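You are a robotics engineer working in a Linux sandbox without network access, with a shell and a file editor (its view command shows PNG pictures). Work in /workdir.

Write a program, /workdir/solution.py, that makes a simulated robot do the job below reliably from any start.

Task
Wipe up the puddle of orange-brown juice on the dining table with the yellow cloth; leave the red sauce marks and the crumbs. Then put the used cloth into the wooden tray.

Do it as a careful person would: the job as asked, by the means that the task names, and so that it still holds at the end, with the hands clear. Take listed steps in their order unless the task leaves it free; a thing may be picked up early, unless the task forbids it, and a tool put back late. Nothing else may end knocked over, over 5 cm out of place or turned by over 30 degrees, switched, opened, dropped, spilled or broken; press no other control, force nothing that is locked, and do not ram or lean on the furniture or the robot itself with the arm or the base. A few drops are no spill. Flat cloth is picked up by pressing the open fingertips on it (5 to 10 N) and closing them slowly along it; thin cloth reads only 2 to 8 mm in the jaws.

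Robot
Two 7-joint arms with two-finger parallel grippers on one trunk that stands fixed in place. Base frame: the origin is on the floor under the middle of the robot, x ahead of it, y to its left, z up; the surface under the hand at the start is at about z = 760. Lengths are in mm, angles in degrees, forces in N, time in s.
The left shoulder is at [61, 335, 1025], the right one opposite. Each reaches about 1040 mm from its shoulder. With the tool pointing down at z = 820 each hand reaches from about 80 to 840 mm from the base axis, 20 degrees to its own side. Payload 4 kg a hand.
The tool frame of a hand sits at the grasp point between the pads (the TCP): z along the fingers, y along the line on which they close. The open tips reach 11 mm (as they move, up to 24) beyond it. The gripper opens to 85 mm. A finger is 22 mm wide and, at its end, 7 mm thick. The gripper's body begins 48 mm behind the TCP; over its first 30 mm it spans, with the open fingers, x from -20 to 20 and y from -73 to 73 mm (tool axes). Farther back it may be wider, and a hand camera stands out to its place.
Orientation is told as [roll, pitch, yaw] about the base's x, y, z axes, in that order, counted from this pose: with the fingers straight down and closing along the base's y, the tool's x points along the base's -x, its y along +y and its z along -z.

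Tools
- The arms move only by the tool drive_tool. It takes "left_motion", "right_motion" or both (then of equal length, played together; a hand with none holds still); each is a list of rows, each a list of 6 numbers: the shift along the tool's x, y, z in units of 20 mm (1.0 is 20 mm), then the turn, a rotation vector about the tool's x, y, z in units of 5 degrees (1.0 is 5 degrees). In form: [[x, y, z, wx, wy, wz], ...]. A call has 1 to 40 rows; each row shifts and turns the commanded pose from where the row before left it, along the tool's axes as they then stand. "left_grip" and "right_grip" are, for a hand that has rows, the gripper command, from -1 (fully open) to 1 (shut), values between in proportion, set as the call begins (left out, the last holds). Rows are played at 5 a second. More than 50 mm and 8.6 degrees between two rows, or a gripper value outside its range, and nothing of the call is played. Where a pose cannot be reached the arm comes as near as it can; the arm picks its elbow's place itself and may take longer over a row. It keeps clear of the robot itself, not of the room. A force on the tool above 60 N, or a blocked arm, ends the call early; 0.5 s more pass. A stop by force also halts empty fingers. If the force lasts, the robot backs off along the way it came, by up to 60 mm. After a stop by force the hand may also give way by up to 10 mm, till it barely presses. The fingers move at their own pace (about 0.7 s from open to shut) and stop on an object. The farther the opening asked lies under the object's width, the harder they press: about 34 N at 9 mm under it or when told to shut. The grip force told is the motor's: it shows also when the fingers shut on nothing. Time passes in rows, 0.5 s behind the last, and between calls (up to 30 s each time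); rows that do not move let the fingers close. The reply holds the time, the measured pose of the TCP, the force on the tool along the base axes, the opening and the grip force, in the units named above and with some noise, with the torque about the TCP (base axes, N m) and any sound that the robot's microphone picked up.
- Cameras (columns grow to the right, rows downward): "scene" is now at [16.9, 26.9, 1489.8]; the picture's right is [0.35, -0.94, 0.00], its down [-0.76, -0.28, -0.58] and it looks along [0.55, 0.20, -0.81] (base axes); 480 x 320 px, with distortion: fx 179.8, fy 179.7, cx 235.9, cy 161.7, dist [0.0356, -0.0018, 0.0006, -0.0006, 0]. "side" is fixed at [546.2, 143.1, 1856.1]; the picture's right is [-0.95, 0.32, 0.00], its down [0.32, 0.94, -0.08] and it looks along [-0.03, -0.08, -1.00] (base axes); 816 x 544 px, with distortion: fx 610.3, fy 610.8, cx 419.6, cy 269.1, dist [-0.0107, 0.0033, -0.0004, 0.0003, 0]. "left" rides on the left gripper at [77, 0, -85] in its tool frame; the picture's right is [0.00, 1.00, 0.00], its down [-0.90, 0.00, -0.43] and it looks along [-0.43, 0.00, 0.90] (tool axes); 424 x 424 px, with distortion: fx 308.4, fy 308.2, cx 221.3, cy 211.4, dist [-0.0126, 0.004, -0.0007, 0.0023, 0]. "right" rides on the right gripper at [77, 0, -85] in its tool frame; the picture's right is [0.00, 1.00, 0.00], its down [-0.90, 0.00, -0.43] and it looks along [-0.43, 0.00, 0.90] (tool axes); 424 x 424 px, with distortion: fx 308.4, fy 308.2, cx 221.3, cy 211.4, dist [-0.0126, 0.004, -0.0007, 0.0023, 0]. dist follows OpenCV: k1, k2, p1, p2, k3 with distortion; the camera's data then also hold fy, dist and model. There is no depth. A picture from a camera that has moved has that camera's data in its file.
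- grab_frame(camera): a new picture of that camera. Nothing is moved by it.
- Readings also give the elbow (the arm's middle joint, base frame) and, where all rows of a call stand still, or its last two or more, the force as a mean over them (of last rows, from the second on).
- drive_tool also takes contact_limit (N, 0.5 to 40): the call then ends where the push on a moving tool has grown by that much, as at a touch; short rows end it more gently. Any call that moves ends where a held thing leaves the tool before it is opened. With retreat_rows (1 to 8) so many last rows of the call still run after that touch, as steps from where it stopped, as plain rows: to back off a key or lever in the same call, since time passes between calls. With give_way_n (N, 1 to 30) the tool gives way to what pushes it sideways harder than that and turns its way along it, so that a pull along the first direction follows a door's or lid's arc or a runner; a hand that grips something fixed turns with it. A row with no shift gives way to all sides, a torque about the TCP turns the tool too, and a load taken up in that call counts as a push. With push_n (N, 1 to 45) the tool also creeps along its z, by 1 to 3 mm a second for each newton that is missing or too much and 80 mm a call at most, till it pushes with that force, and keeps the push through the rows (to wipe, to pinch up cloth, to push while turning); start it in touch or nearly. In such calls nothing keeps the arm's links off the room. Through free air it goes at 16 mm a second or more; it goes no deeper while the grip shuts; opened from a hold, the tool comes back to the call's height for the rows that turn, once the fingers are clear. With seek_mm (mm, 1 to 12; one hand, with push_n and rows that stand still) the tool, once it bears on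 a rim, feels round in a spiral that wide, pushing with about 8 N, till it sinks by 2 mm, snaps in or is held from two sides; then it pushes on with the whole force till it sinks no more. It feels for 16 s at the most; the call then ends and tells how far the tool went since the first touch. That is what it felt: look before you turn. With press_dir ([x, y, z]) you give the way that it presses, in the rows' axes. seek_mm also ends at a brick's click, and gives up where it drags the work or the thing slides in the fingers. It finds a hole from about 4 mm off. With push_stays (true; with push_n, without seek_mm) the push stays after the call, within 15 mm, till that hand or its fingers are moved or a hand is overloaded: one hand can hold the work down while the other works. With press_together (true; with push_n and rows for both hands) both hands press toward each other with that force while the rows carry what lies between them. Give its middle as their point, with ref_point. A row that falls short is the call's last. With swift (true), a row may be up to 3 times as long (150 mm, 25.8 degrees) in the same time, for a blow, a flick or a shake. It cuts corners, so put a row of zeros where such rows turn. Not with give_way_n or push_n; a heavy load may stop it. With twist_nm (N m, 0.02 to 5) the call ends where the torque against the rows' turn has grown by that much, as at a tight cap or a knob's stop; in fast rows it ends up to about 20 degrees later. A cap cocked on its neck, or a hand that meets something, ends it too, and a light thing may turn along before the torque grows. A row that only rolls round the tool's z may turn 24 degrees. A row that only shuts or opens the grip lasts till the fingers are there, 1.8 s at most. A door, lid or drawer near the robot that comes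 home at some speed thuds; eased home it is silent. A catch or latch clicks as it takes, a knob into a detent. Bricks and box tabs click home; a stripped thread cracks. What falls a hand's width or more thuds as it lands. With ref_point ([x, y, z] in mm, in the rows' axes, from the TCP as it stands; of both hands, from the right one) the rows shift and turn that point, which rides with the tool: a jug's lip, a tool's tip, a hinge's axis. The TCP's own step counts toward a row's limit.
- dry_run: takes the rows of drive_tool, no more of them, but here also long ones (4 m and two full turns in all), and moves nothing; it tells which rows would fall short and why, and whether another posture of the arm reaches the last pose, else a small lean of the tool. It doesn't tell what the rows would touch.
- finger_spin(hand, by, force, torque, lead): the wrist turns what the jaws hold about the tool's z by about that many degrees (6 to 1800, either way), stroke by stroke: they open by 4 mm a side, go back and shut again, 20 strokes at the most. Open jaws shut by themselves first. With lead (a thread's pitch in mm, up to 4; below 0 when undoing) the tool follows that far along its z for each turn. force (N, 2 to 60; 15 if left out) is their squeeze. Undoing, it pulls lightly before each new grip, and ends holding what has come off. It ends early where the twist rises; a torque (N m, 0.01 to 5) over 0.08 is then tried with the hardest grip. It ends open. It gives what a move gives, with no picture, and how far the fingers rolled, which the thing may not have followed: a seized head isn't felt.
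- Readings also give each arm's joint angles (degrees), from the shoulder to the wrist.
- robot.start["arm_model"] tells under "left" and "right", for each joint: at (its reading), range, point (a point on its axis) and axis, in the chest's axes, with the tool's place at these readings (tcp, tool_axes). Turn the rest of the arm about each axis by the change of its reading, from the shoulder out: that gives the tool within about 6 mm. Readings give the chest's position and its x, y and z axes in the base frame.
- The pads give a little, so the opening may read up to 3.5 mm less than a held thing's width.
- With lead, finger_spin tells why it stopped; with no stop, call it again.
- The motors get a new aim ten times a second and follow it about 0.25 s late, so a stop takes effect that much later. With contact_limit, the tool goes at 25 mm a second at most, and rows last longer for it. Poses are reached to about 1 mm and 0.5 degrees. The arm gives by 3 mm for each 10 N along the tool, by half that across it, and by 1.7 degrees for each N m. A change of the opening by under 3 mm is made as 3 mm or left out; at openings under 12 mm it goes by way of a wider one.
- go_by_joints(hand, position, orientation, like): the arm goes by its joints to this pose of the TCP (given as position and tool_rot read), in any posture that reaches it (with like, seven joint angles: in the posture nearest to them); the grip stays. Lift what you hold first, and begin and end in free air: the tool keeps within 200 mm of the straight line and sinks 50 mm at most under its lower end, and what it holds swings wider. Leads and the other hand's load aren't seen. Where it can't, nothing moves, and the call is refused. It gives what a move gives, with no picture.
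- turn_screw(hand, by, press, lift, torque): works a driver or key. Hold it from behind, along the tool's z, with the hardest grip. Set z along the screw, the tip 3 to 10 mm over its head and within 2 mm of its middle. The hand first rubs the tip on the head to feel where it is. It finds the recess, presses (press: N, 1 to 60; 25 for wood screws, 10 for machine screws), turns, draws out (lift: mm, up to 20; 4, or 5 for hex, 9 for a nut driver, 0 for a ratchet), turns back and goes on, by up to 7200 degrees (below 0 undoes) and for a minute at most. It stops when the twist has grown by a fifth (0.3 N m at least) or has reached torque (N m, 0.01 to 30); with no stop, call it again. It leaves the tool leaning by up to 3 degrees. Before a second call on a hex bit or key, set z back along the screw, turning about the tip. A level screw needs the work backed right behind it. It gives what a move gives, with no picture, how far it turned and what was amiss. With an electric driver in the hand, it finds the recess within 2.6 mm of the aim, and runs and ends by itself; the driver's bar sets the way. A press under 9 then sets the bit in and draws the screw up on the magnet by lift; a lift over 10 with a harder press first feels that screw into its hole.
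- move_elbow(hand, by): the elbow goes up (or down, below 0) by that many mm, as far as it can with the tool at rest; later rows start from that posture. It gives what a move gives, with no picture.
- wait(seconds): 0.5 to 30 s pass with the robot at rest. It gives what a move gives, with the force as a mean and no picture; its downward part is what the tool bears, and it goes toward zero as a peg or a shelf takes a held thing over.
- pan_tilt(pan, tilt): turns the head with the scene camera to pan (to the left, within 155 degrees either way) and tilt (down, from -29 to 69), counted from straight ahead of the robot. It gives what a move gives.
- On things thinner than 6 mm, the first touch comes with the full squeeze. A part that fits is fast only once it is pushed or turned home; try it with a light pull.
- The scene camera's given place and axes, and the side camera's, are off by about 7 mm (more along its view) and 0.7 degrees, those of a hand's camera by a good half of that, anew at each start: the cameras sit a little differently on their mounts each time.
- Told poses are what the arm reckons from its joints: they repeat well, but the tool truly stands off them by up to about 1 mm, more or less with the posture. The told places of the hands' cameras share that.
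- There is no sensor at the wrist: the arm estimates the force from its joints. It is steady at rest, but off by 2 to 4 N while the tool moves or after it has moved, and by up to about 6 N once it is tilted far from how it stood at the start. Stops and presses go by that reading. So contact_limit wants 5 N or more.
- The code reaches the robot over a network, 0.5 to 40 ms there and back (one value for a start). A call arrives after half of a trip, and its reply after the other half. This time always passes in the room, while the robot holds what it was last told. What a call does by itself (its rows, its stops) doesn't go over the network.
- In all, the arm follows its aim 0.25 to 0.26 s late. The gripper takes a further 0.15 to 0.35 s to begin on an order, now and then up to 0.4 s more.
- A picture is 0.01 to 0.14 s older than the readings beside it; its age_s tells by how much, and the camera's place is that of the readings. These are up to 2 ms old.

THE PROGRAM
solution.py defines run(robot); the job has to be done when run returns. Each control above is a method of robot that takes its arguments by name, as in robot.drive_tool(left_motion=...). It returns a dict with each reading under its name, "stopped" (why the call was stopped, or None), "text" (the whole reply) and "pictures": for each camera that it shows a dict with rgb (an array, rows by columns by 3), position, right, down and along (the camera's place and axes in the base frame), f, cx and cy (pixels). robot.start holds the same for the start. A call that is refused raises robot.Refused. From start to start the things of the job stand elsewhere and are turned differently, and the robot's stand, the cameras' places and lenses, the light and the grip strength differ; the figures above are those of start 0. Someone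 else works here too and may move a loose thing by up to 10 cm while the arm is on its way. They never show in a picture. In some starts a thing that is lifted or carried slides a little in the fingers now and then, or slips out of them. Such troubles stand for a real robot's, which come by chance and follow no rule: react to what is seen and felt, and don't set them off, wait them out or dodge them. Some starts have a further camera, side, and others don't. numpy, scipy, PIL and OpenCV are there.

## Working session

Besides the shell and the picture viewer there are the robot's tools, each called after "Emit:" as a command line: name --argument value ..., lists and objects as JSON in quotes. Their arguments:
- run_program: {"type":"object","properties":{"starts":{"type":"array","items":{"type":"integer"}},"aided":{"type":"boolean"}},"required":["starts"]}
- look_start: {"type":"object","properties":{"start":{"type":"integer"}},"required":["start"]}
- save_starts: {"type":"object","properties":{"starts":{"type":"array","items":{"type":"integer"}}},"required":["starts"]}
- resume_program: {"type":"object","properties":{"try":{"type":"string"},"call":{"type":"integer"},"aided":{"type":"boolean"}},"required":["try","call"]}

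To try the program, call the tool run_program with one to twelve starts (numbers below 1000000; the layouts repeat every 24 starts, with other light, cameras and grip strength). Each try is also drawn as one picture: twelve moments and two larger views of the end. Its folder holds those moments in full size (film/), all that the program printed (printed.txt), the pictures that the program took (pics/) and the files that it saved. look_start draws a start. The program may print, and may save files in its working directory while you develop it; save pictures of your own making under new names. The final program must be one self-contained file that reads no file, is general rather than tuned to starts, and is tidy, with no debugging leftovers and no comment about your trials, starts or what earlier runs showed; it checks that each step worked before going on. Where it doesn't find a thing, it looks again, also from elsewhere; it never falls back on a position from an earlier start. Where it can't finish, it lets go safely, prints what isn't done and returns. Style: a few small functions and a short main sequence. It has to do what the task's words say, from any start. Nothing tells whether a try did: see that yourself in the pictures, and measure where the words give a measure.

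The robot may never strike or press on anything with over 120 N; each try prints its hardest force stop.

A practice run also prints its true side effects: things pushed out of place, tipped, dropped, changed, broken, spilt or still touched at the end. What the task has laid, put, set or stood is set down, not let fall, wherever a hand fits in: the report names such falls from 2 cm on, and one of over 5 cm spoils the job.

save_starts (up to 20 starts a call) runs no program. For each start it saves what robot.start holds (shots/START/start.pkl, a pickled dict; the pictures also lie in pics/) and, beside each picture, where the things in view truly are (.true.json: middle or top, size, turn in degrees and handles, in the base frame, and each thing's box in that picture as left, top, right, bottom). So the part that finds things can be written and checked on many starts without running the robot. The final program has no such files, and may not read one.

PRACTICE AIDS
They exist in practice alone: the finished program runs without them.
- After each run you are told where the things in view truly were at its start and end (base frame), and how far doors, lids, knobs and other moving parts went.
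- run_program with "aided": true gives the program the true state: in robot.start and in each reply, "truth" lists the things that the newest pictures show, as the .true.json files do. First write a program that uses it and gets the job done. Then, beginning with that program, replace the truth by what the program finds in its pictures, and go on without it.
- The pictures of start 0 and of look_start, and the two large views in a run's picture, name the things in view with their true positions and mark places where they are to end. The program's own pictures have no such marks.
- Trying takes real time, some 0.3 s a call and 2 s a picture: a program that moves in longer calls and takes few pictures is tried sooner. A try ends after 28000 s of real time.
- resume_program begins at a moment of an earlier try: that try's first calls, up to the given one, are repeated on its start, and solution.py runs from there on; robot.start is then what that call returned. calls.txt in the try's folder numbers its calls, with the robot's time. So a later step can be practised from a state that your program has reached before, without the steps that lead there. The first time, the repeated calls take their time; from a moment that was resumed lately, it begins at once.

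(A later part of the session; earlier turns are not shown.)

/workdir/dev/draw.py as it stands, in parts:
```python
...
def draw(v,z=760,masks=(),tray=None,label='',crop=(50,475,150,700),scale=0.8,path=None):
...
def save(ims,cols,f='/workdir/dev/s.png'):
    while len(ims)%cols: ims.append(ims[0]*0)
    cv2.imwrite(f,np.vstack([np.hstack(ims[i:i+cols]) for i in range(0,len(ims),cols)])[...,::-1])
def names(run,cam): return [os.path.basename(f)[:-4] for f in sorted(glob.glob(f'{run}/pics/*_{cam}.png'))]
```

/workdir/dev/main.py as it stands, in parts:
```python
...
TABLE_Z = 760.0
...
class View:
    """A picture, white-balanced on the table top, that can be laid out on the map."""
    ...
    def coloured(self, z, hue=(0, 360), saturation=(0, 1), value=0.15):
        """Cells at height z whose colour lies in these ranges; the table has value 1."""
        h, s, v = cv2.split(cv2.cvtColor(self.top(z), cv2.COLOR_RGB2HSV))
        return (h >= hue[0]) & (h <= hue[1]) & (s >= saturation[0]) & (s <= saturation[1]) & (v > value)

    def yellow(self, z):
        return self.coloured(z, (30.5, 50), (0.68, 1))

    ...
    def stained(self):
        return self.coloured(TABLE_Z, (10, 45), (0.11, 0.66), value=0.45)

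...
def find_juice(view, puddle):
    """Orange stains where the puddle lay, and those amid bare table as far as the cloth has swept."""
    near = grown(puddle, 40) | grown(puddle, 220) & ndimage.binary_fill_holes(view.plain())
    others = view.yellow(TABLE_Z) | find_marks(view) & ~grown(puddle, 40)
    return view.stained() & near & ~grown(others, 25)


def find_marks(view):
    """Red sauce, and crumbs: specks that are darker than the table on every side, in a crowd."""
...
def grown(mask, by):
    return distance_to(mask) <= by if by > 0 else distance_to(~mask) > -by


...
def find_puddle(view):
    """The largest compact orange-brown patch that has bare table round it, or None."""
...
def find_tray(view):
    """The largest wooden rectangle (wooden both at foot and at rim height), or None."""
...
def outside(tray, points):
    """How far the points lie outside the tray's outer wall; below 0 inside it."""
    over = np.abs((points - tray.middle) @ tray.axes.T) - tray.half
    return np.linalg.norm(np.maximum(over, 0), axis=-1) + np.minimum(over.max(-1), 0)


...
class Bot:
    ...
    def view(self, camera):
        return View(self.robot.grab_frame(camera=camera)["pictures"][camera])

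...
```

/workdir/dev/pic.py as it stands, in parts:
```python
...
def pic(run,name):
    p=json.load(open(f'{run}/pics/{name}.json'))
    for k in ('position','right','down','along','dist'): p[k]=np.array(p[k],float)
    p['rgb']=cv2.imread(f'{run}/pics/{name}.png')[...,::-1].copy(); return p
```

View /workdir/dev/s.png

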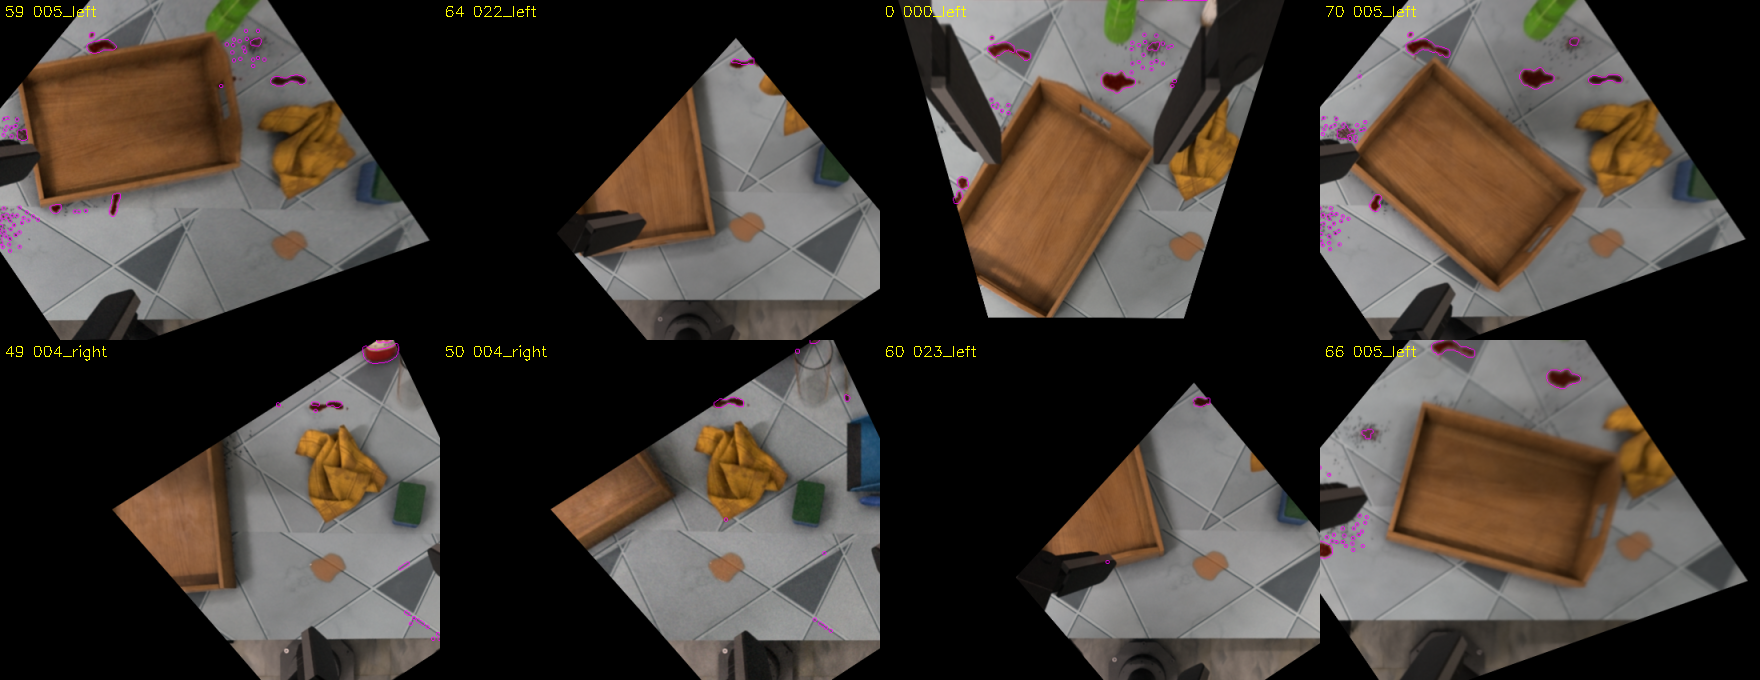

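```bash
cd /workdir && cat dev/main.py
```

```text
"""Wipe the juice off the table with the yellow cloth, then lay the cloth in the tray.

The right hand does the work. The left hand only carries its camera.
Pictures are laid out on a top-view map of the table, where things are told apart by colour.
Lengths are in mm, angles in degrees, forces in N, places in the base frame.
"""
from collections import namedtuple
from contextlib import suppress
from itertools import product

import cv2
import numpy as np
from scipy import ndimage
from scipy.spatial.transform import Rotation

TABLE_Z = 760.0
RIM_Z = TABLE_Z + 50
HOVER_Z = TABLE_Z + 190
CARRY_Z = TABLE_Z + 280

CELL = 2.0
ORIGIN = np.array([150.0, -800.0])
GRID = ORIGIN + CELL * np.moveaxis(np.indices((550, 800)), 0, -1)

FINGERS_DOWN = np.diag([-1.0, 1.0, -1.0])
RIGHT_SHOULDER = np.array([61.0, -335.0, 1025.0])
WRIST_TO_TCP = 310.0
SHOULDER_TO_WRIST = 700.0
CAMERA_IN_TOOL = np.array([77.0, 0.0, -85.0])
EASY_REACH = 900.0

# Where each hand's camera waits, and the part of the table that it watches from there.
POSTS = {"left": ([470.0, 480.0, 1260.0], [660.0, 200.0]), "right": ([470.0, -330.0, 1260.0], [640.0, -220.0])}

STILL = [0.0] * 6
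OPEN, SHUT = -1.0, 1.0
TOUCH_N = 6.0
PRESS_N = 7.0
EMPTY_WIDTH = 1.0
CLEAN_AREA = 30.0

Tray = namedtuple("Tray", "middle axes half")


class Unfinished(Exception):
    """The job can't be carried on."""


class Slipped(Exception):
    """The cloth has left the fingers."""


# ---------------------------------------------------------------- seeing

class View:
    """A picture, white-balanced on the table top, that can be laid out on the map."""

    def __init__(self, picture):
        self.picture = picture
        self.rgb = cv2.GaussianBlur(picture["rgb"].astype(np.float32), (0, 0), 0.7)
        self.rgb /= self.table_colour()

    def table_colour(self):
        middle = (np.abs(GRID - [650, 0]) < [350, 600]).all(-1)
        colours = self.top(TABLE_Z)[middle]
        pale = colours[colours[:, 2] > 0.85 * colours.max(1)]
        if len(pale) < 500:
            pale = self.rgb.reshape(-1, 3)
        light = pale.sum(1)
        return np.median(pale[light >= 0.75 * np.percentile(light, 90)], axis=0) + 1e-3

    def top(self, z):
        """Colours of the map's cells at height z; black where the picture doesn't reach."""
        p = self.picture
        rays = np.dstack([GRID, np.full(GRID.shape[:2], z)]) - p["position"]
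        depth = np.maximum(rays @ p["along"], 1e-3)
        x, y = rays @ p["right"] / depth, rays @ p["down"] / depth
        k1, k2, p1, p2, k3 = p.get("dist", np.zeros(5))
        r2 = x * x + y * y
        radial = 1 + r2 * (k1 + r2 * (k2 + r2 * k3))
        u = p["cx"] + p["f"] * (x * radial + 2 * p1 * x * y + p2 * (r2 + 2 * x * x))
        v = p["cy"] + p.get("fy", p["f"]) * (y * radial + 2 * p2 * x * y + p1 * (r2 + 2 * y * y))
        u, v = (np.where(r2 < 4, w, -9).astype(np.float32) for w in (u, v))
        return cv2.remap(self.rgb, u, v, cv2.INTER_LINEAR)

    def coloured(self, z, hue=(0, 360), saturation=(0, 1), value=0.15):
        """Cells at height z whose colour lies in these ranges; the table has value 1."""
        h, s, v = cv2.split(cv2.cvtColor(self.top(z), cv2.COLOR_RGB2HSV))
        return (h >= hue[0]) & (h <= hue[1]) & (s >= saturation[0]) & (s <= saturation[1]) & (v > value)

    def yellow(self, z):
        return self.coloured(z, (30.5, 50), (0.68, 1))

    def brown(self, z):
        return self.coloured(z, (16, 30.5), (0.3, 0.9))

    def stained(self):
        return self.coloured(TABLE_Z, (10, 45), (0.11, 0.66), value=0.45)

    def plain(self):
        return self.coloured(TABLE_Z, saturation=(0, 0.14), value=0.3)


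def find_juice(view, puddle):
    """Orange stains where the puddle lay, and those amid bare table as far as the cloth has swept."""
    near = grown(puddle, 40) | grown(puddle, 220) & ndimage.binary_fill_holes(view.plain())
    others = view.yellow(TABLE_Z) | find_marks(view) & ~grown(puddle, 40)
    return view.stained() & near & ~grown(others, 25)


def find_marks(view):
    """Red sauce, and crumbs: specks that are darker than the table on every side, in a crowd."""
    red = view.coloured(TABLE_Z, (0, 10), (0.3, 1), 0.1) | view.coloured(TABLE_Z, (340, 360), (0.3, 1), 0.1)
    light = view.top(TABLE_Z).mean(-1)
    ring = cv2.circle(np.zeros((7, 7), np.uint8), (3, 3), 3, 1)
    around = cv2.erode(light, ring)
    specks = (light == cv2.erode(light, np.ones((3, 3)))) & (light < 0.94 * around) & (around > 0.55)
    crowd = cv2.boxFilter(specks.astype(np.float32), -1, (31, 31), normalize=False)
    return red | (specks & (crowd > 5.5))


def distance_to(mask):
    return CELL * np.minimum(cv2.distanceTransform((~mask).astype(np.uint8), cv2.DIST_L2, 5), 1e4)


def grown(mask, by):
    return distance_to(mask) <= by if by > 0 else distance_to(~mask) > -by


def area(mask):
    return mask.sum() * CELL ** 2


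def at(layer, points):
    """The values of a map layer at these places."""
    cells = np.clip(np.rint((points - ORIGIN) / CELL).astype(int), 0, np.array(layer.shape) - 1)
    return layer[cells[..., 0], cells[..., 1]]


def blobs(mask, least):
    """The connected parts of a mask with at least that area, largest first, holes filled."""
    labels, _ = ndimage.label(mask)
    sizes = np.bincount(labels.ravel())[1:] * CELL ** 2
    return [ndimage.binary_fill_holes(labels == i + 1) for i in np.argsort(-sizes) if sizes[i] >= least]


def find_cloth(view):
    """The cloth's outline on the map, or None."""
    solid = grown(grown(view.yellow(TABLE_Z + 25), -3), 9)
    return next(iter(blobs(grown(solid, -6), 3000)), None)


def find_puddle(view):
    """The largest compact orange-brown patch that has bare table round it, or None."""
    plain = view.plain()
    for patch in blobs(grown(grown(view.brown(TABLE_Z), -4), 4), 800):
        ring = grown(patch, 22) & ~grown(patch, 12)
        if area(patch) < 30000 and plain[ring].mean() > 0.7:
            return patch
    return None


def fit_rectangle(places, turn):
    """The rectangle at this turn that bounds the bulk of the places, and its overlap with them (0 to 1)."""
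    axes = frame(turn)
    spots = places @ axes.T
    bounds = []
    for values in spots.T:
        counts, edges = np.histogram(values, np.arange(values.min(), values.max() + 6, 6))
        full = np.flatnonzero(counts > 0.4 * np.percentile(counts, 75))
        bounds.append((edges[full[0]], edges[full[-1] + 1]))
    low, high = np.transpose(bounds)
    within = ((spots >= low) & (spots <= high)).all(1).sum()
    overlap = within / (len(places) + np.prod(high - low) / CELL ** 2 - within)
    return overlap, Tray((low + high) / 2 @ axes, axes, (high - low) / 2)


def find_tray(view):
    """The largest wooden rectangle (wooden both at foot and at rim height), or None."""
    wood = view.brown(TABLE_Z) & view.brown(RIM_Z)
    for patch in blobs(grown(grown(wood, -8), 8), 30000):
        overlap, tray = max((fit_rectangle(GRID[patch], turn) for turn in range(0, 90, 2)), key=lambda fit: fit[0])
        if overlap > 0.65:
            return tray
    return None


def outside(tray, points):
    """How far the points lie outside the tray's outer wall; below 0 inside it."""
    over = np.abs((points - tray.middle) @ tray.axes.T) - tray.half
    return np.linalg.norm(np.maximum(over, 0), axis=-1) + np.minimum(over.max(-1), 0)


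# ---------------------------------------------------------------- moving

def frame(heading):
    """Two level unit vectors: along the heading, and to its left."""
    c, s = np.cos(np.radians(heading)), np.sin(np.radians(heading))
    return np.array([[c, s], [-s, c]])


def bearing(way):
    return np.degrees(np.arctan2(way[1], way[0]))


def tool_axes(heading, lean):
    """Fingers leaning from straight down toward the heading, the camera on that (upper) side."""
    return Rotation.from_euler("zyz", [180, -lean, heading], degrees=True).as_matrix() @ FINGERS_DOWN


def reaching(place, z, turn=0):
    """A pose of the right hand at this place that leans no more than the reach needs."""
    point = np.append(place, z)
    for lean in range(0, 61, 2):
        axes = tool_axes(bearing(point - RIGHT_SHOULDER) + turn, lean)
        if np.linalg.norm(point - WRIST_TO_TCP * axes[:, 2] - RIGHT_SHOULDER) < SHOULDER_TO_WRIST:
            break
    return point, axes


def looking(eye, place):
    """A hand pose with its camera at eye that shows this place on the table clear of the fingers."""
    way = np.subtract(place, eye[:2])
    axes = tool_axes(bearing(way), 15 + bearing([eye[2] - TABLE_Z, np.linalg.norm(way)]))
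    return eye - axes @ CAMERA_IN_TOOL, axes


def rows_through(start, poses, step):
    """Rows for drive_tool that lead from the start pose through the poses in straight lines."""
    point, axes = start
    rows = []
    for goal, goal_axes in poses:
        turn = Rotation.from_matrix(axes.T @ goal_axes).as_rotvec(degrees=True)
        count = int(max(np.linalg.norm(goal - point) / step, np.linalg.norm(turn) / 8)) + 1
        for _ in range(count):
            rows.append([*(axes.T @ (goal - point) / count / 20), *(turn / count / 5)])
            axes = axes @ Rotation.from_rotvec(turn / count, degrees=True).as_matrix()
        point = goal
    return np.array(rows).tolist()


class Bot:
    """The robot with its latest readings, and whether the right hand should hold the cloth."""

    def __init__(self, robot):
        self.robot = robot
        self.now = robot.start
        self.holding = False

    def pose(self, hand="right"):
        turn = Rotation.from_euler("xyz", self.now[hand + "_tool_rot"], degrees=True)
        return np.array(self.now[hand + "_position"], float), turn.as_matrix() @ FINGERS_DOWN

    def shifted(self, shift):
        point, axes = self.pose()
        return point + shift, axes

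    def view(self, camera):
        return View(self.robot.grab_frame(camera=camera)["pictures"][camera])

    def turn_head(self, pan):
        self.now = self.robot.pan_tilt(pan=float(pan), tilt=50)

    def drive(self, **arguments):
        """One call of drive_tool; gives the reason if it was stopped early."""
        self.now = self.robot.drive_tool(**arguments)
        if self.holding and self.now["right_width"] < EMPTY_WIDTH:
            self.holding = False
            raise Slipped
        return self.now["stopped"]

    def move(self, step, right=(), left=(), **options):
        """Leads the hands through lists of poses; gives the reason if they were stopped early."""
        rows = {hand + "_motion": rows_through(self.pose(hand), poses, step)
                for hand, poses in (("right", right), ("left", left)) if poses}
        count = max(map(len, rows.values()))
        for i in range(0, count, 40):
            call = {name: (part + [STILL] * count)[i:min(i + 40, count)] for name, part in rows.items()}
            if self.drive(**call, **options):
                break
        return self.now["stopped"]

    def go(self, step=40, **goals):
        """Moves each named hand through free air to its pose and checks that it has arrived."""
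        for _ in range(3):
            stop = self.move(step, **{hand: [pose] for hand, pose in goals.items()})
            if stop:
                self.drive(right_motion=[STILL] * 3)
                if "force" in stop or "block" in stop:
                    raise Unfinished("an arm met something on its way")
            if all(np.linalg.norm(self.pose(hand)[0] - pose[0]) < 15 for hand, pose in goals.items()):
                return
        raise Unfinished("a hand can't reach its place")

    def touch_down(self, z):
        """Lowers the right hand, to z at most; tells whether it touched within 35 mm of that."""
        for _ in range(3):
            if not self.move(5, [self.shifted([0, 0, z - self.pose()[0][2]])], contact_limit=TOUCH_N):
                break
            if self.pose()[0][2] < z + 35:
                return True
            if self.now["right_contact_force"][2] > 1.5 * TOUCH_N:
                break
        return False

    def rise(self):
        self.go(25, right=self.shifted([0, 0, 60]))
        self.go(25, right=reaching(self.pose()[0][:2], CARRY_Z))

    def pressing(self):
        """Options that keep the right hand pressed straight down."""
        return {"push_n": PRESS_N, "press_dir": (-self.pose()[1][2]).tolist()}

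    def grip(self, value, rows=4, **options):
        self.drive(right_motion=[STILL] * rows, right_grip=value, **options)


# ---------------------------------------------------------------- finding things

def take_posts(bot):
    """Raises both hands over the table, turning their cameras outward on the way."""
    goals = {hand: looking(*post) for hand, post in POSTS.items()}
    bot.go(**{hand: ((bot.pose(hand)[0] + goals[hand][0]) / 2, tool_axes(heading, 0))
              for hand, heading in (("left", -100), ("right", 100))})
    bot.go(**goals)
    bot.turn_head(0)


def first_seen(bot, finder, cameras):
    for camera in cameras:
        found = finder(bot.view(camera))
        if found is not None:
            return found
    return None


def search(bot, name, finder, cameras):
    """Finds a thing with these cameras; failing that, looks over the table from other places."""
    found = first_seen(bot, finder, cameras)
    if found is not None:
        return found
    bot.go(right=reaching([520, -340], CARRY_Z))
    cameras = ["left", "scene"] + ["side"] * ("side" in bot.robot.start["pictures"])
    for place in ([550, 350], [750, 100], [500, -100], [700, -300]):
        bot.go(left=looking([420, 250 + 0.5 * place[1], 1280], place))
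        bot.turn_head(bearing(place))
        found = first_seen(bot, finder, cameras)
        if found is not None:
            break
    bot.go(left=looking(*POSTS["left"]))
    bot.turn_head(0)
    if found is None:
        raise Unfinished(f"the {name} is nowhere to be seen")
    return found


def locate_tray(bot, tray):
    """Looks at the tray anew, since it may have been moved; a view of a mere part doesn't count."""
    def whole_tray(view):
        found = find_tray(view)
        return found if found and (np.sort(found.half) > np.sort(tray.half) - 25).all() else None

    return search(bot, "tray", whole_tray, ["left", "scene"])


# ---------------------------------------------------------------- picking up the cloth

def choose_pinch(cloth, tray):
    """The place and hand turn nearest the cloth's middle where the open hand clears the tray's rim."""
    depth = distance_to(~cloth)
    places = GRID[depth >= min(20, 0.7 * depth.max())]
    middle = GRID[cloth].mean(0)
    choices = []
    for turn in (0, 30, -30, 60, -60):
        axes = reaching(middle, TABLE_Z, turn)[1]
        hand = [side * axes[:2, 1] - back * axes[:2, 2] for side in range(-75, 76, 25) for back in (0, 70)]
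        room = np.abs(outside(tray, places[:, None] + hand) + 6).min(1)
        cost = np.linalg.norm(places - middle, axis=1) + abs(turn) / 2 + 20 * np.maximum(32 - room, 0)
        choices.append((cost.min(), places[cost.argmin()], turn))
    return min(choices, key=lambda choice: choice[0])[1:]


def hover_over_cloth(bot, tray):
    """Brings the open hand over the cloth, following it if it is moved; gives the pinch to take."""
    for _ in range(5):
        cloth = search(bot, "cloth", find_cloth, ["right", "left", "scene"])
        place, turn = choose_pinch(cloth, locate_tray(bot, tray))
        if np.linalg.norm(bot.pose()[0] - [*place, HOVER_Z]) < 30:
            break
        bot.go(right=reaching(place, HOVER_Z, turn))
    return place, turn


def pick_up_cloth(bot, tray):
    """Presses the open fingers on the cloth, closes them along it and lifts it."""
    for _ in range(5):
        place, turn = hover_over_cloth(bot, tray)
        bot.go(right=reaching(place, TABLE_Z + 100, turn))
        cloth = find_cloth(bot.view("right"))
        if cloth is not None and at(distance_to(~cloth), place) > 10 and bot.touch_down(TABLE_Z):
            for value in (-0.4, 0.2, SHUT):
                bot.grip(value, **bot.pressing())
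            bot.rise()
            bot.holding = bot.now["right_width"] >= EMPTY_WIDTH
            if bot.holding:
                return
        let_go(bot)
    raise Unfinished("the cloth could not be picked up")


def let_go(bot):
    """Opens the fingers and draws them up out of the cloth."""
    bot.holding = False
    bot.move(15, [bot.shifted([0, 0, 6])])
    bot.grip(OPEN, rows=6)
    bot.move(15, [bot.shifted(-70 * bot.pose()[1][:, 2] + [0, 0, 20])])
    bot.move(25, [reaching(bot.pose()[0][:2], CARRY_Z)])


def with_cloth(bot, tray, step):
    """Repeats a step till it tells that it has worked, picking the cloth up whenever it isn't held."""
    for _ in range(6):
        try:
            if not bot.holding:
                pick_up_cloth(bot, tray)
            if step():
                return True
        except Slipped:
            print("The cloth slipped out of the fingers.")
            let_go(bot)
    return False


# ---------------------------------------------------------------- wiping

def look_at_puddle(bot, puddle, tray):
    """Holds the cloth aside and gives the juice that is there, the free table, and the tray."""
    middle = GRID[puddle].mean(0)
    for offset in ([-110, 130], [-160, 30]):
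        eye = [*(middle + offset), TABLE_Z + 450]
        bot.go(right=reaching(middle + [190, -40], CARRY_Z), left=looking(eye, middle))
        close, wide = bot.view("left"), bot.view("scene")
        bot.go(left=looking(*POSTS["left"]))
        tray = locate_tray(bot, tray)
        off_tray = outside(tray, GRID) > 30
        for view in (close, wide):
            if (view.stained() | view.plain())[grown(puddle, 20) & off_tray].mean() > 0.97:
                juice = find_juice(view, puddle) & off_tray
                free = (close.plain() | wide.plain()) & ~find_marks(close) | grown(juice | puddle, 20)
                return juice, free, tray
    raise Unfinished("the puddle's place can't be seen")


def strokes(juice, heading, shift):
    """A path to and fro over the juice that begins and ends well beside it."""
    axes = frame(heading)
    spots = GRID[juice] @ axes.T
    (first, right), (last, left) = spots.min(0), spots.max(0)
    half = max((left - right) / 2 - 15, 15)
    lanes = (right + left) / 2 + shift + np.array([0, *np.linspace(-half, half, int(half / 35) * 2 + 2), 0])
    ends = [first - 120, last + 50]
    return np.array([(ends[(i + k) % 2], lane) for i, lane in enumerate(lanes) for k in (0, 1)]) @ axes


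def plan_wipe(juice, free, tray):
    """The strokes that keep the hand off the tray and the cloth farthest from all other things and marks."""
    crowding = np.maximum(130 - distance_to(~free), 0) ** 2
    for shifts in ([0], [-20, 20], [-40, 40]):
        choices = []
        for heading, shift in product(range(0, 360, 10), shifts):
            path = strokes(juice, heading, shift)
            way = np.linspace(path[:-1], path[1:], 12)
            if outside(tray, way).min() > 55:
                choices.append((at(crowding, way).mean() + at(crowding, path[0]) / 2, path))
        if choices:
            return min(choices, key=lambda choice: choice[0])[1]
    raise Unfinished("there is no room to wipe beside the tray")


def wipe(bot, path):
    """Sets the cloth down at the path's beginning, rubs it along and lifts it; tells whether it got through."""
    farthest = max(path, key=lambda place: np.linalg.norm(place - RIGHT_SHOULDER[:2]))
    axes = reaching(farthest, TABLE_Z + 70)[1]
    bot.go(30, right=reaching(path[0], CARRY_Z))
    bot.go(30, right=(np.append(path[0], TABLE_Z + 70), axes))
    through = bot.touch_down(TABLE_Z + 12)
    for i in range(1, len(path), 2):
        stroke = [(np.append(place, bot.pose()[0][2]), axes) for place in path[i:i + 2]]
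        through = through and not bot.move(16, stroke, **bot.pressing())
    bot.rise()
    return through


def wipe_puddle(bot, puddle, tray):
    juice, free, tray = look_at_puddle(bot, puddle, tray)
    return wipe(bot, plan_wipe(juice | puddle, free, tray))


def wipe_remains(bot, puddle, tray):
    """Tells whether the table is clean; if it isn't, wipes what is left."""
    juice, free, tray = look_at_puddle(bot, puddle, tray)
    clean = area(juice) <= CLEAN_AREA
    if not clean:
        wipe(bot, plan_wipe(juice, free, tray))
    return clean


# ---------------------------------------------------------------- putting the cloth away

def resting_place(tray):
    """The tray's middle or, where that is a long reach, a nearer place with room for the cloth."""
    depth = -outside(tray, GRID)
    roomy = depth >= min(100, depth.max())
    places = GRID[roomy]
    stretch = np.maximum(np.linalg.norm(places - RIGHT_SHOULDER[:2], axis=1) - EASY_REACH, 0)
    return places[np.argmin(2 * stretch - depth[roomy] + np.linalg.norm(places - tray.middle, axis=1) / 10)]


def lies_in_tray(bot, tray):
    view = bot.view("left")
    cloth = grown(grown(view.yellow(RIM_Z), -3), 3)
    within = outside(locate_tray(bot, tray), GRID) < -5
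    return area(cloth & within) > 4000 and area(cloth & ~within) < 400


def put_away(bot, tray):
    """Lowers the cloth onto the tray's floor and lets go; tells whether all of it lies inside."""
    for _ in range(5):
        place = resting_place(locate_tray(bot, tray))
        if np.linalg.norm(bot.pose()[0] - [*place, CARRY_Z]) < 30:
            break
        bot.go(30, right=reaching(place, CARRY_Z))
    bot.go(25, right=reaching(place, TABLE_Z + 110))
    if not bot.touch_down(TABLE_Z + 20):
        bot.rise()
        return False
    let_go(bot)
    return lies_in_tray(bot, tray)


def give_up(bot):
    """Sets the cloth down where it hangs, if it is held, and frees the hand."""
    with suppress(Slipped, bot.robot.Refused):
        if bot.holding:
            bot.touch_down(TABLE_Z + 12)
    with suppress(bot.robot.Refused):
        let_go(bot)


def run(robot):
    bot = Bot(robot)
    wiped = stowed = False
    try:
        take_posts(bot)
        puddle = search(bot, "puddle", find_puddle, ["right", "scene"])
        tray = search(bot, "tray", find_tray, ["left", "scene"])
        wiped = (with_cloth(bot, tray, lambda: wipe_puddle(bot, puddle, tray))
                 and with_cloth(bot, tray, lambda: wipe_remains(bot, puddle, tray)))
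        stowed = with_cloth(bot, tray, lambda: put_away(bot, tray))
        if stowed:
            bot.go(right=looking(*POSTS["right"]))
    except (Unfinished, robot.Refused) as reason:
        print(f"Stopped: {reason}.")
    if not stowed:
        give_up(bot)
    print("The juice is wiped up." if wiped else "Not done: the juice is not wiped up.")
    print("The cloth lies in the tray." if stowed else "Not done: the cloth is not in the tray.")
```

```bash
cd /workdir && cat dev/t5.py dev/shim.py dev/build.sh dev/pic.py dev/draw.py dev/sheet.py; ls runs
```

```text
import sys,time; sys.path.insert(0,'/workdir/dev')
from draw import *
ims=[]
for run in sorted(glob.glob('runs/00[45]_*')):
    s=int(run.split('start')[1]); puddle=M.find_puddle(M.View(pic(run,names(run,'right')[1]))); L=names(run,'left'); tray=M.find_tray(M.View(pic(run,L[1])))
    close=[n for n in L[1:] if pic(run,n)['position'][1]<300]; out=f'{s} rest {(M.resting_place(tray)-tray.middle).round()}'
    for k,(n,w) in enumerate(zip(close,names(run,'scene')[1:])):
        c,w=M.View(pic(run,n)),M.View(pic(run,w)); off=M.outside(tray,M.GRID)>30
        for v in (c,w): out+=' | seen %.3f juice %d'%((v.stained()|v.plain())[M.grown(puddle,20)&off].mean(),M.area(M.find_juice(v,puddle)&off))
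        if k==0:
            j=M.find_juice(c,puddle)&off; free=(c.plain()|w.plain())&~M.find_marks(c)|M.grown(j|puddle,20)
            t0=time.process_time(); path=M.plan_wipe(j|puddle,free,tray); out+=' gap %d t%.1f'%(M.outside(tray,np.linspace(path[:-1],path[1:],12)).min(),time.process_time()-t0)
            if s!=0: ims.append(draw(c,760,[(free,(0,255,255))],tray,str(s),crop=(50,400,150,500),scale=0.8,path=path))
    print(out)
save(ims,6)


# ---- development logging only
def _log(x):
    with open('log.txt','a') as f: f.write(x+'\n')
class _Logged:
    def __init__(s, r):
        s._r = r; s.start = r.start; s.Refused = r.Refused; s.n = 0
    def __getattr__(s, name):
        f = getattr(s._r, name)
        def call(**kw):
            import sys
            r = f(**kw); s.n += 1
            fr = sys._getframe(1); names = []
            while fr is not None and fr.f_code.co_name not in ('run', '_run'):
                if fr.f_code.co_name not in ('drive', 'move', '<genexpr>', 'with_cloth', '<lambda>', 'first_seen', 'view'): names.append(fr.f_code.co_name)
                fr = fr.f_back
            tag = '/'.join(names[::-1])
            if name == 'grab_frame': _log(f"#{s.n} pic {kw['camera']} {tag}")
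            else:
                q = lambda v: ' '.join('%.0f' % x for x in v)
                _log(f"#{s.n} t{r['t']} {tag} R[{q(r['right_position'])}|{q(r['right_tool_rot'])}] F[{q(r['right_contact_force'])}] w{r['right_width']}"
                      + (f" L[{q(r['left_position'])}]" if 'left_motion' in kw else '') + (f" STOP {('touch' if 'as much as was asked' in r['stopped'] else r['stopped'])}" if r['stopped'] else ''))
                extra = [l for l in r['text'].split('\n') if not l.startswith(('t:', 'left', 'right', 'chest', 'head', 'stopped in'))]
                if extra: _log('    ', ' / '.join(extra)[:300])
            return r
        return call
_run = run
def run(robot):
    _run(_Logged(robot))

_find_juice = find_juice
def find_juice(view, puddle):
    j = _find_juice(view, puddle); _log(f'juice raw {area(j)}'); return j
cd /workdir; cat dev/main.py dev/shim.py > solution.py; python3 -m py_compile solution.py; date
import json, cv2, numpy as np
def pic(run,name):
    p=json.load(open(f'{run}/pics/{name}.json'))
    for k in ('position','right','down','along','dist'): p[k]=np.array(p[k],float)
    p['rgb']=cv2.imread(f'{run}/pics/{name}.png')[...,::-1].copy(); return p
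import sys; sys.path.insert(0,'/workdir/dev')
from pic import pic
import main as M, numpy as np, cv2, glob, os
def draw(v,z=760,masks=(),tray=None,label='',crop=(50,475,150,700),scale=0.8,path=None):
    im=np.clip(v.top(z)*140,0,255).astype('u1').copy()
    for m,c in masks:
        if m is not None: cv2.drawContours(im,cv2.findContours(m.astype('u1'),cv2.RETR_LIST,cv2.CHAIN_APPROX_NONE)[0],-1,c,1)
    px=lambda P:np.rint((P-M.ORIGIN)/M.CELL).astype('i4')[:,::-1].copy()
    if tray is not None:
        P=tray.middle+(np.array([[1,1],[1,-1],[-1,-1],[-1,1]])*tray.half)@tray.axes
        cv2.polylines(im,[px(P)],True,(0,255,0),1)
    if path is not None: cv2.polylines(im,[px(path)],False,(255,0,255),1); cv2.circle(im,tuple(map(int,px(path)[0])),5,(255,0,255),1)
    im=cv2.resize(im[crop[0]:crop[1],crop[2]:crop[3]][::-1,::-1],None,fx=scale,fy=scale,interpolation=cv2.INTER_AREA)
    cv2.putText(im,label,(4,16),0,0.5,(255,255,0),1); return im
def save(ims,cols,f='/workdir/dev/s.png'):
    while len(ims)%cols: ims.append(ims[0]*0)
    cv2.imwrite(f,np.vstack([np.hstack(ims[i:i+cols]) for i in range(0,len(ims),cols)])[...,::-1])
def names(run,cam): return [os.path.basename(f)[:-4] for f in sorted(glob.glob(f'{run}/pics/*_{cam}.png'))]
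import sys, cv2, numpy as np, glob, os
# sheet.py out run h cols names...
out,run,h,cols=sys.argv[1],sys.argv[2],int(sys.argv[3]),int(sys.argv[4])
fs=[]
for n in sys.argv[5:]: fs+=sorted(glob.glob(f'{run}/pics/{n}.png')) or sorted(glob.glob(f'{run}/{n}.png'))
ims=[]
for f in fs:
    im=cv2.imread(f); im=cv2.resize(im,(int(im.shape[1]*h/im.shape[0]),h),interpolation=cv2.INTER_AREA)
    cv2.putText(im,os.path.basename(f)[:-4] if '*' not in run else f.split('/')[1]+' '+os.path.basename(f)[:-4],(4,16),0,0.5,(0,255,255),1); ims.append(im)
rows=[np.hstack(ims[i:i+cols]) for i in range(0,len(ims),cols)]; w=max(r.shape[1] for r in rows)
cv2.imwrite(out,np.vstack([np.pad(r,((0,0),(0,w-r.shape[1]),(0,0))) for r in rows]))
003_start0
004_start0
005_start49
005_start50
005_start51
005_start52
005_start54
005_start58
005_start59
005_start60
005_start64
005_start66
005_start70
005_start71
```

```bash
cd /workdir && cat > dev/t6.py <<'E'
import sys,time; sys.path.insert(0,'/workdir/dev')
from draw import *
ims=[]
for run in ['runs/005_start66','runs/005_start49','runs/005_start70']:
    s=int(run.split('start')[1]); puddle=M.find_puddle(M.View(pic(run,names(run,'right')[1]))); L=names(run,'left'); tray=M.find_tray(M.View(pic(run,L[1])))
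    close=[n for n in L[1:] if pic(run,n)['position'][1]<300]
    for k,(n,w) in enumerate(zip(close,names(run,'scene')[1:])):
        c,w=M.View(pic(run,n)),M.View(pic(run,w)); off=M.outside(tray,M.GRID)>30
        if k==1:
          for v in (c,w):
            ims.append(draw(v,760,[(M.find_juice(v,puddle)&off,(255,0,255))],tray,str(s),crop=(50,350,150,450),scale=1.5))
save(ims,2)
E
python3 dev/t6.py
```

```text
(no output)
```

View /workdir/dev/s.png

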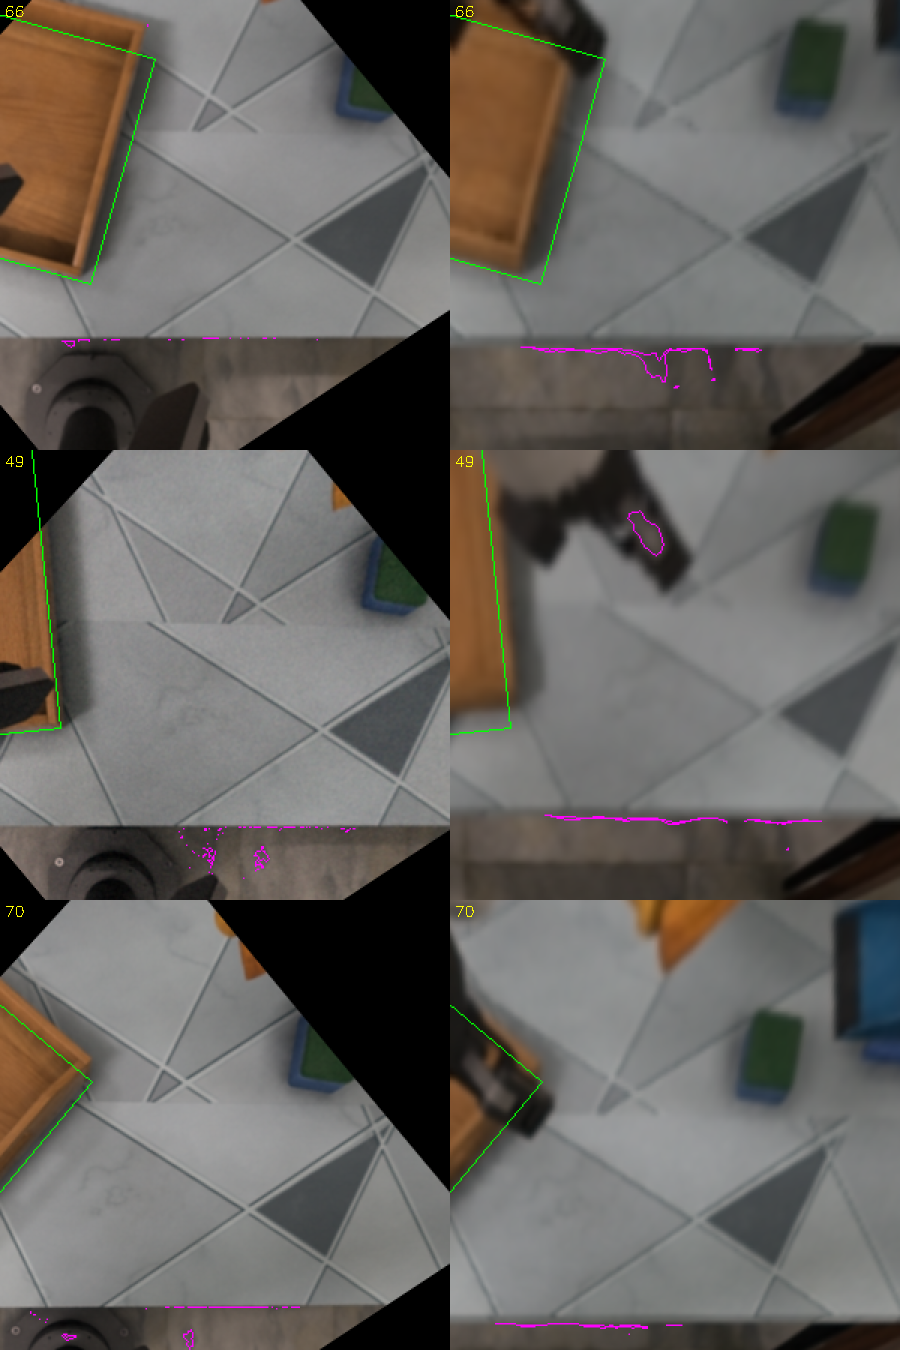

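```bash
cd /workdir && python3 - <<'E'
p='dev/main.py'; s=open(p).read()
old=s[s.index('def find_juice'):s.index('def find_marks')]
new='''def find_juice(view, puddle):
    """Orange stains where the puddle lay, and those amid bare table as far as the cloth has swept."""
    table = grown(ndimage.binary_fill_holes(view.coloured(TABLE_Z, saturation=(0, 0.1), value=0.55)), -20)
    near = grown(puddle, 40) | grown(puddle, 220) & table
    others = view.yellow(TABLE_Z) | find_marks(view) & ~grown(puddle, 40)
    return view.stained() & near & ~grown(others, 25)


'''
s=s.replace(old,new); open(p,'w').write(s)
E
python3 dev/t5.py
```

```text
0 rest [-1.  1.] | seen 1.000 juice 4620 | seen 1.000 juice 5148 gap 98 t0.1 | seen 1.000 juice 0 | seen 1.000 juice 0
49 rest [-5. -1.] | seen 1.000 juice 4592 | seen 1.000 juice 5328 gap 141 t0.1 | seen 1.000 juice 0 | seen 1.000 juice 0
50 rest [-0. -0.] | seen 1.000 juice 4544 | seen 1.000 juice 4972 gap 123 t0.1 | seen 1.000 juice 0 | seen 1.000 juice 0
51 rest [-75.  -4.] | seen 1.000 juice 4668 | seen 1.000 juice 5084 gap 165 t0.1 | seen 1.000 juice 0 | seen 1.000 juice 0
52 rest [ 2. -1.] | seen 1.000 juice 4804 | seen 1.000 juice 5208 gap 117 t0.1 | seen 1.000 juice 0 | seen 1.000 juice 0
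54 rest [-0.  1.] | seen 1.000 juice 4720 | seen 1.000 juice 4936 gap 96 t0.1 | seen 1.000 juice 0 | seen 1.000 juice 0
58 rest [ 0. -1.] | seen 1.000 juice 4628 | seen 1.000 juice 5180 gap 72 t0.2
59 rest [  8. -92.] | seen 1.000 juice 4760 | seen 1.000 juice 5148 gap 204 t0.1 | seen 1.000 juice 0 | seen 1.000 juice 0
60 rest [-0.  0.] | seen 1.000 juice 4684 | seen 1.000 juice 4788 gap 89 t0.1 | seen 1.000 juice 0 | seen 1.000 juice 0
64 rest [2. 0.] | seen 1.000 juice 4800 | seen 1.000 juice 5368 gap 56 t0.1
66 rest [0. 1.] | seen 1.000 juice 4780 | seen 1.000 juice 5480 gap 70 t0.1 | seen 1.000 juice 0 | seen 1.000 juice 0
70 rest [-1. -1.] | seen 1.000 juice 4660 | seen 1.000 juice 4852 gap 82 t0.1 | seen 1.000 juice 0 | seen 1.000 juice 0
71 rest [0. 1.] | seen 1.000 juice 4840 | seen 1.000 juice 5140 gap 68 t0.1 | seen 1.000 juice 0 | seen 1.000 juice 0
```

View /workdir/dev/s.png

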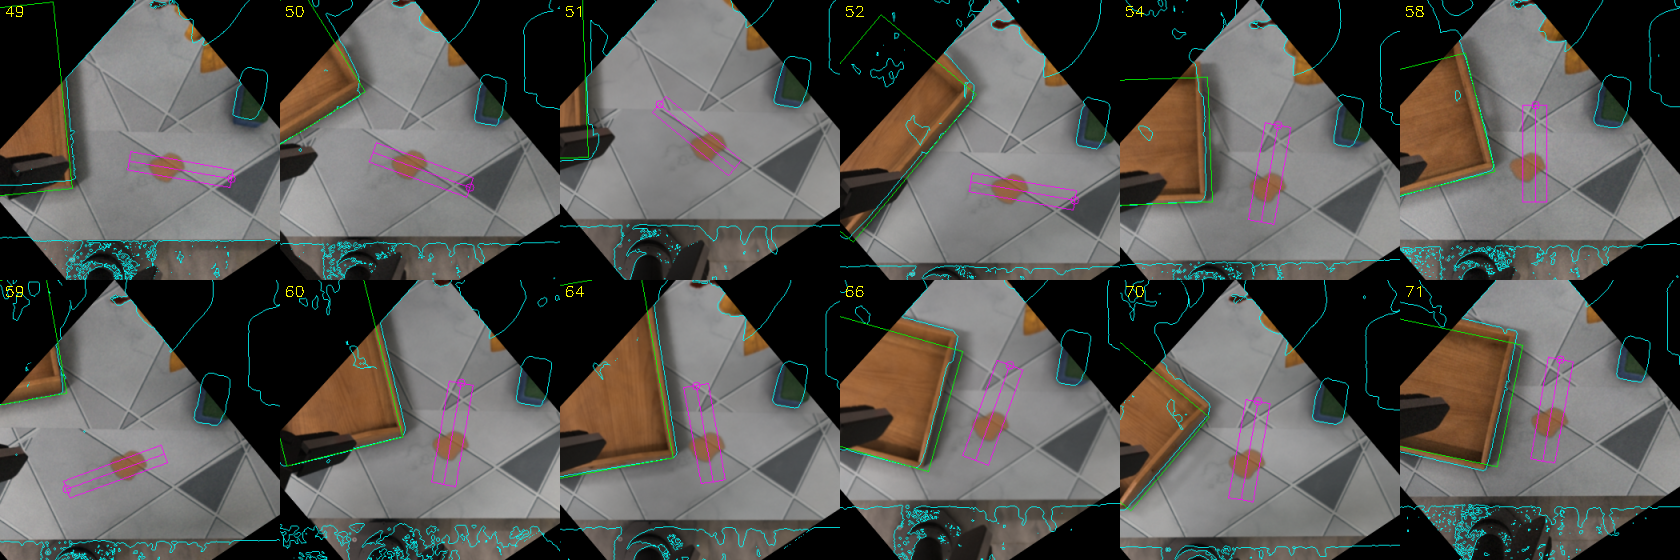

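```bash
cd /workdir && sed -i "s|_log('    ', ' / '.join(extra)\[:300\])|_log('    ' + ' / '.join(extra)[:300])|" dev/shim.py && grep -n "extra" dev/shim.py && sh dev/build.sh
```

```text
24:                extra = [l for l in r['text'].split('\n') if not l.startswith(('t:', 'left', 'right', 'chest', 'head', 'stopped in'))]
25:                if extra: _log('    ' + ' / '.join(extra)[:300])
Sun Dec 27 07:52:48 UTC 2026
```

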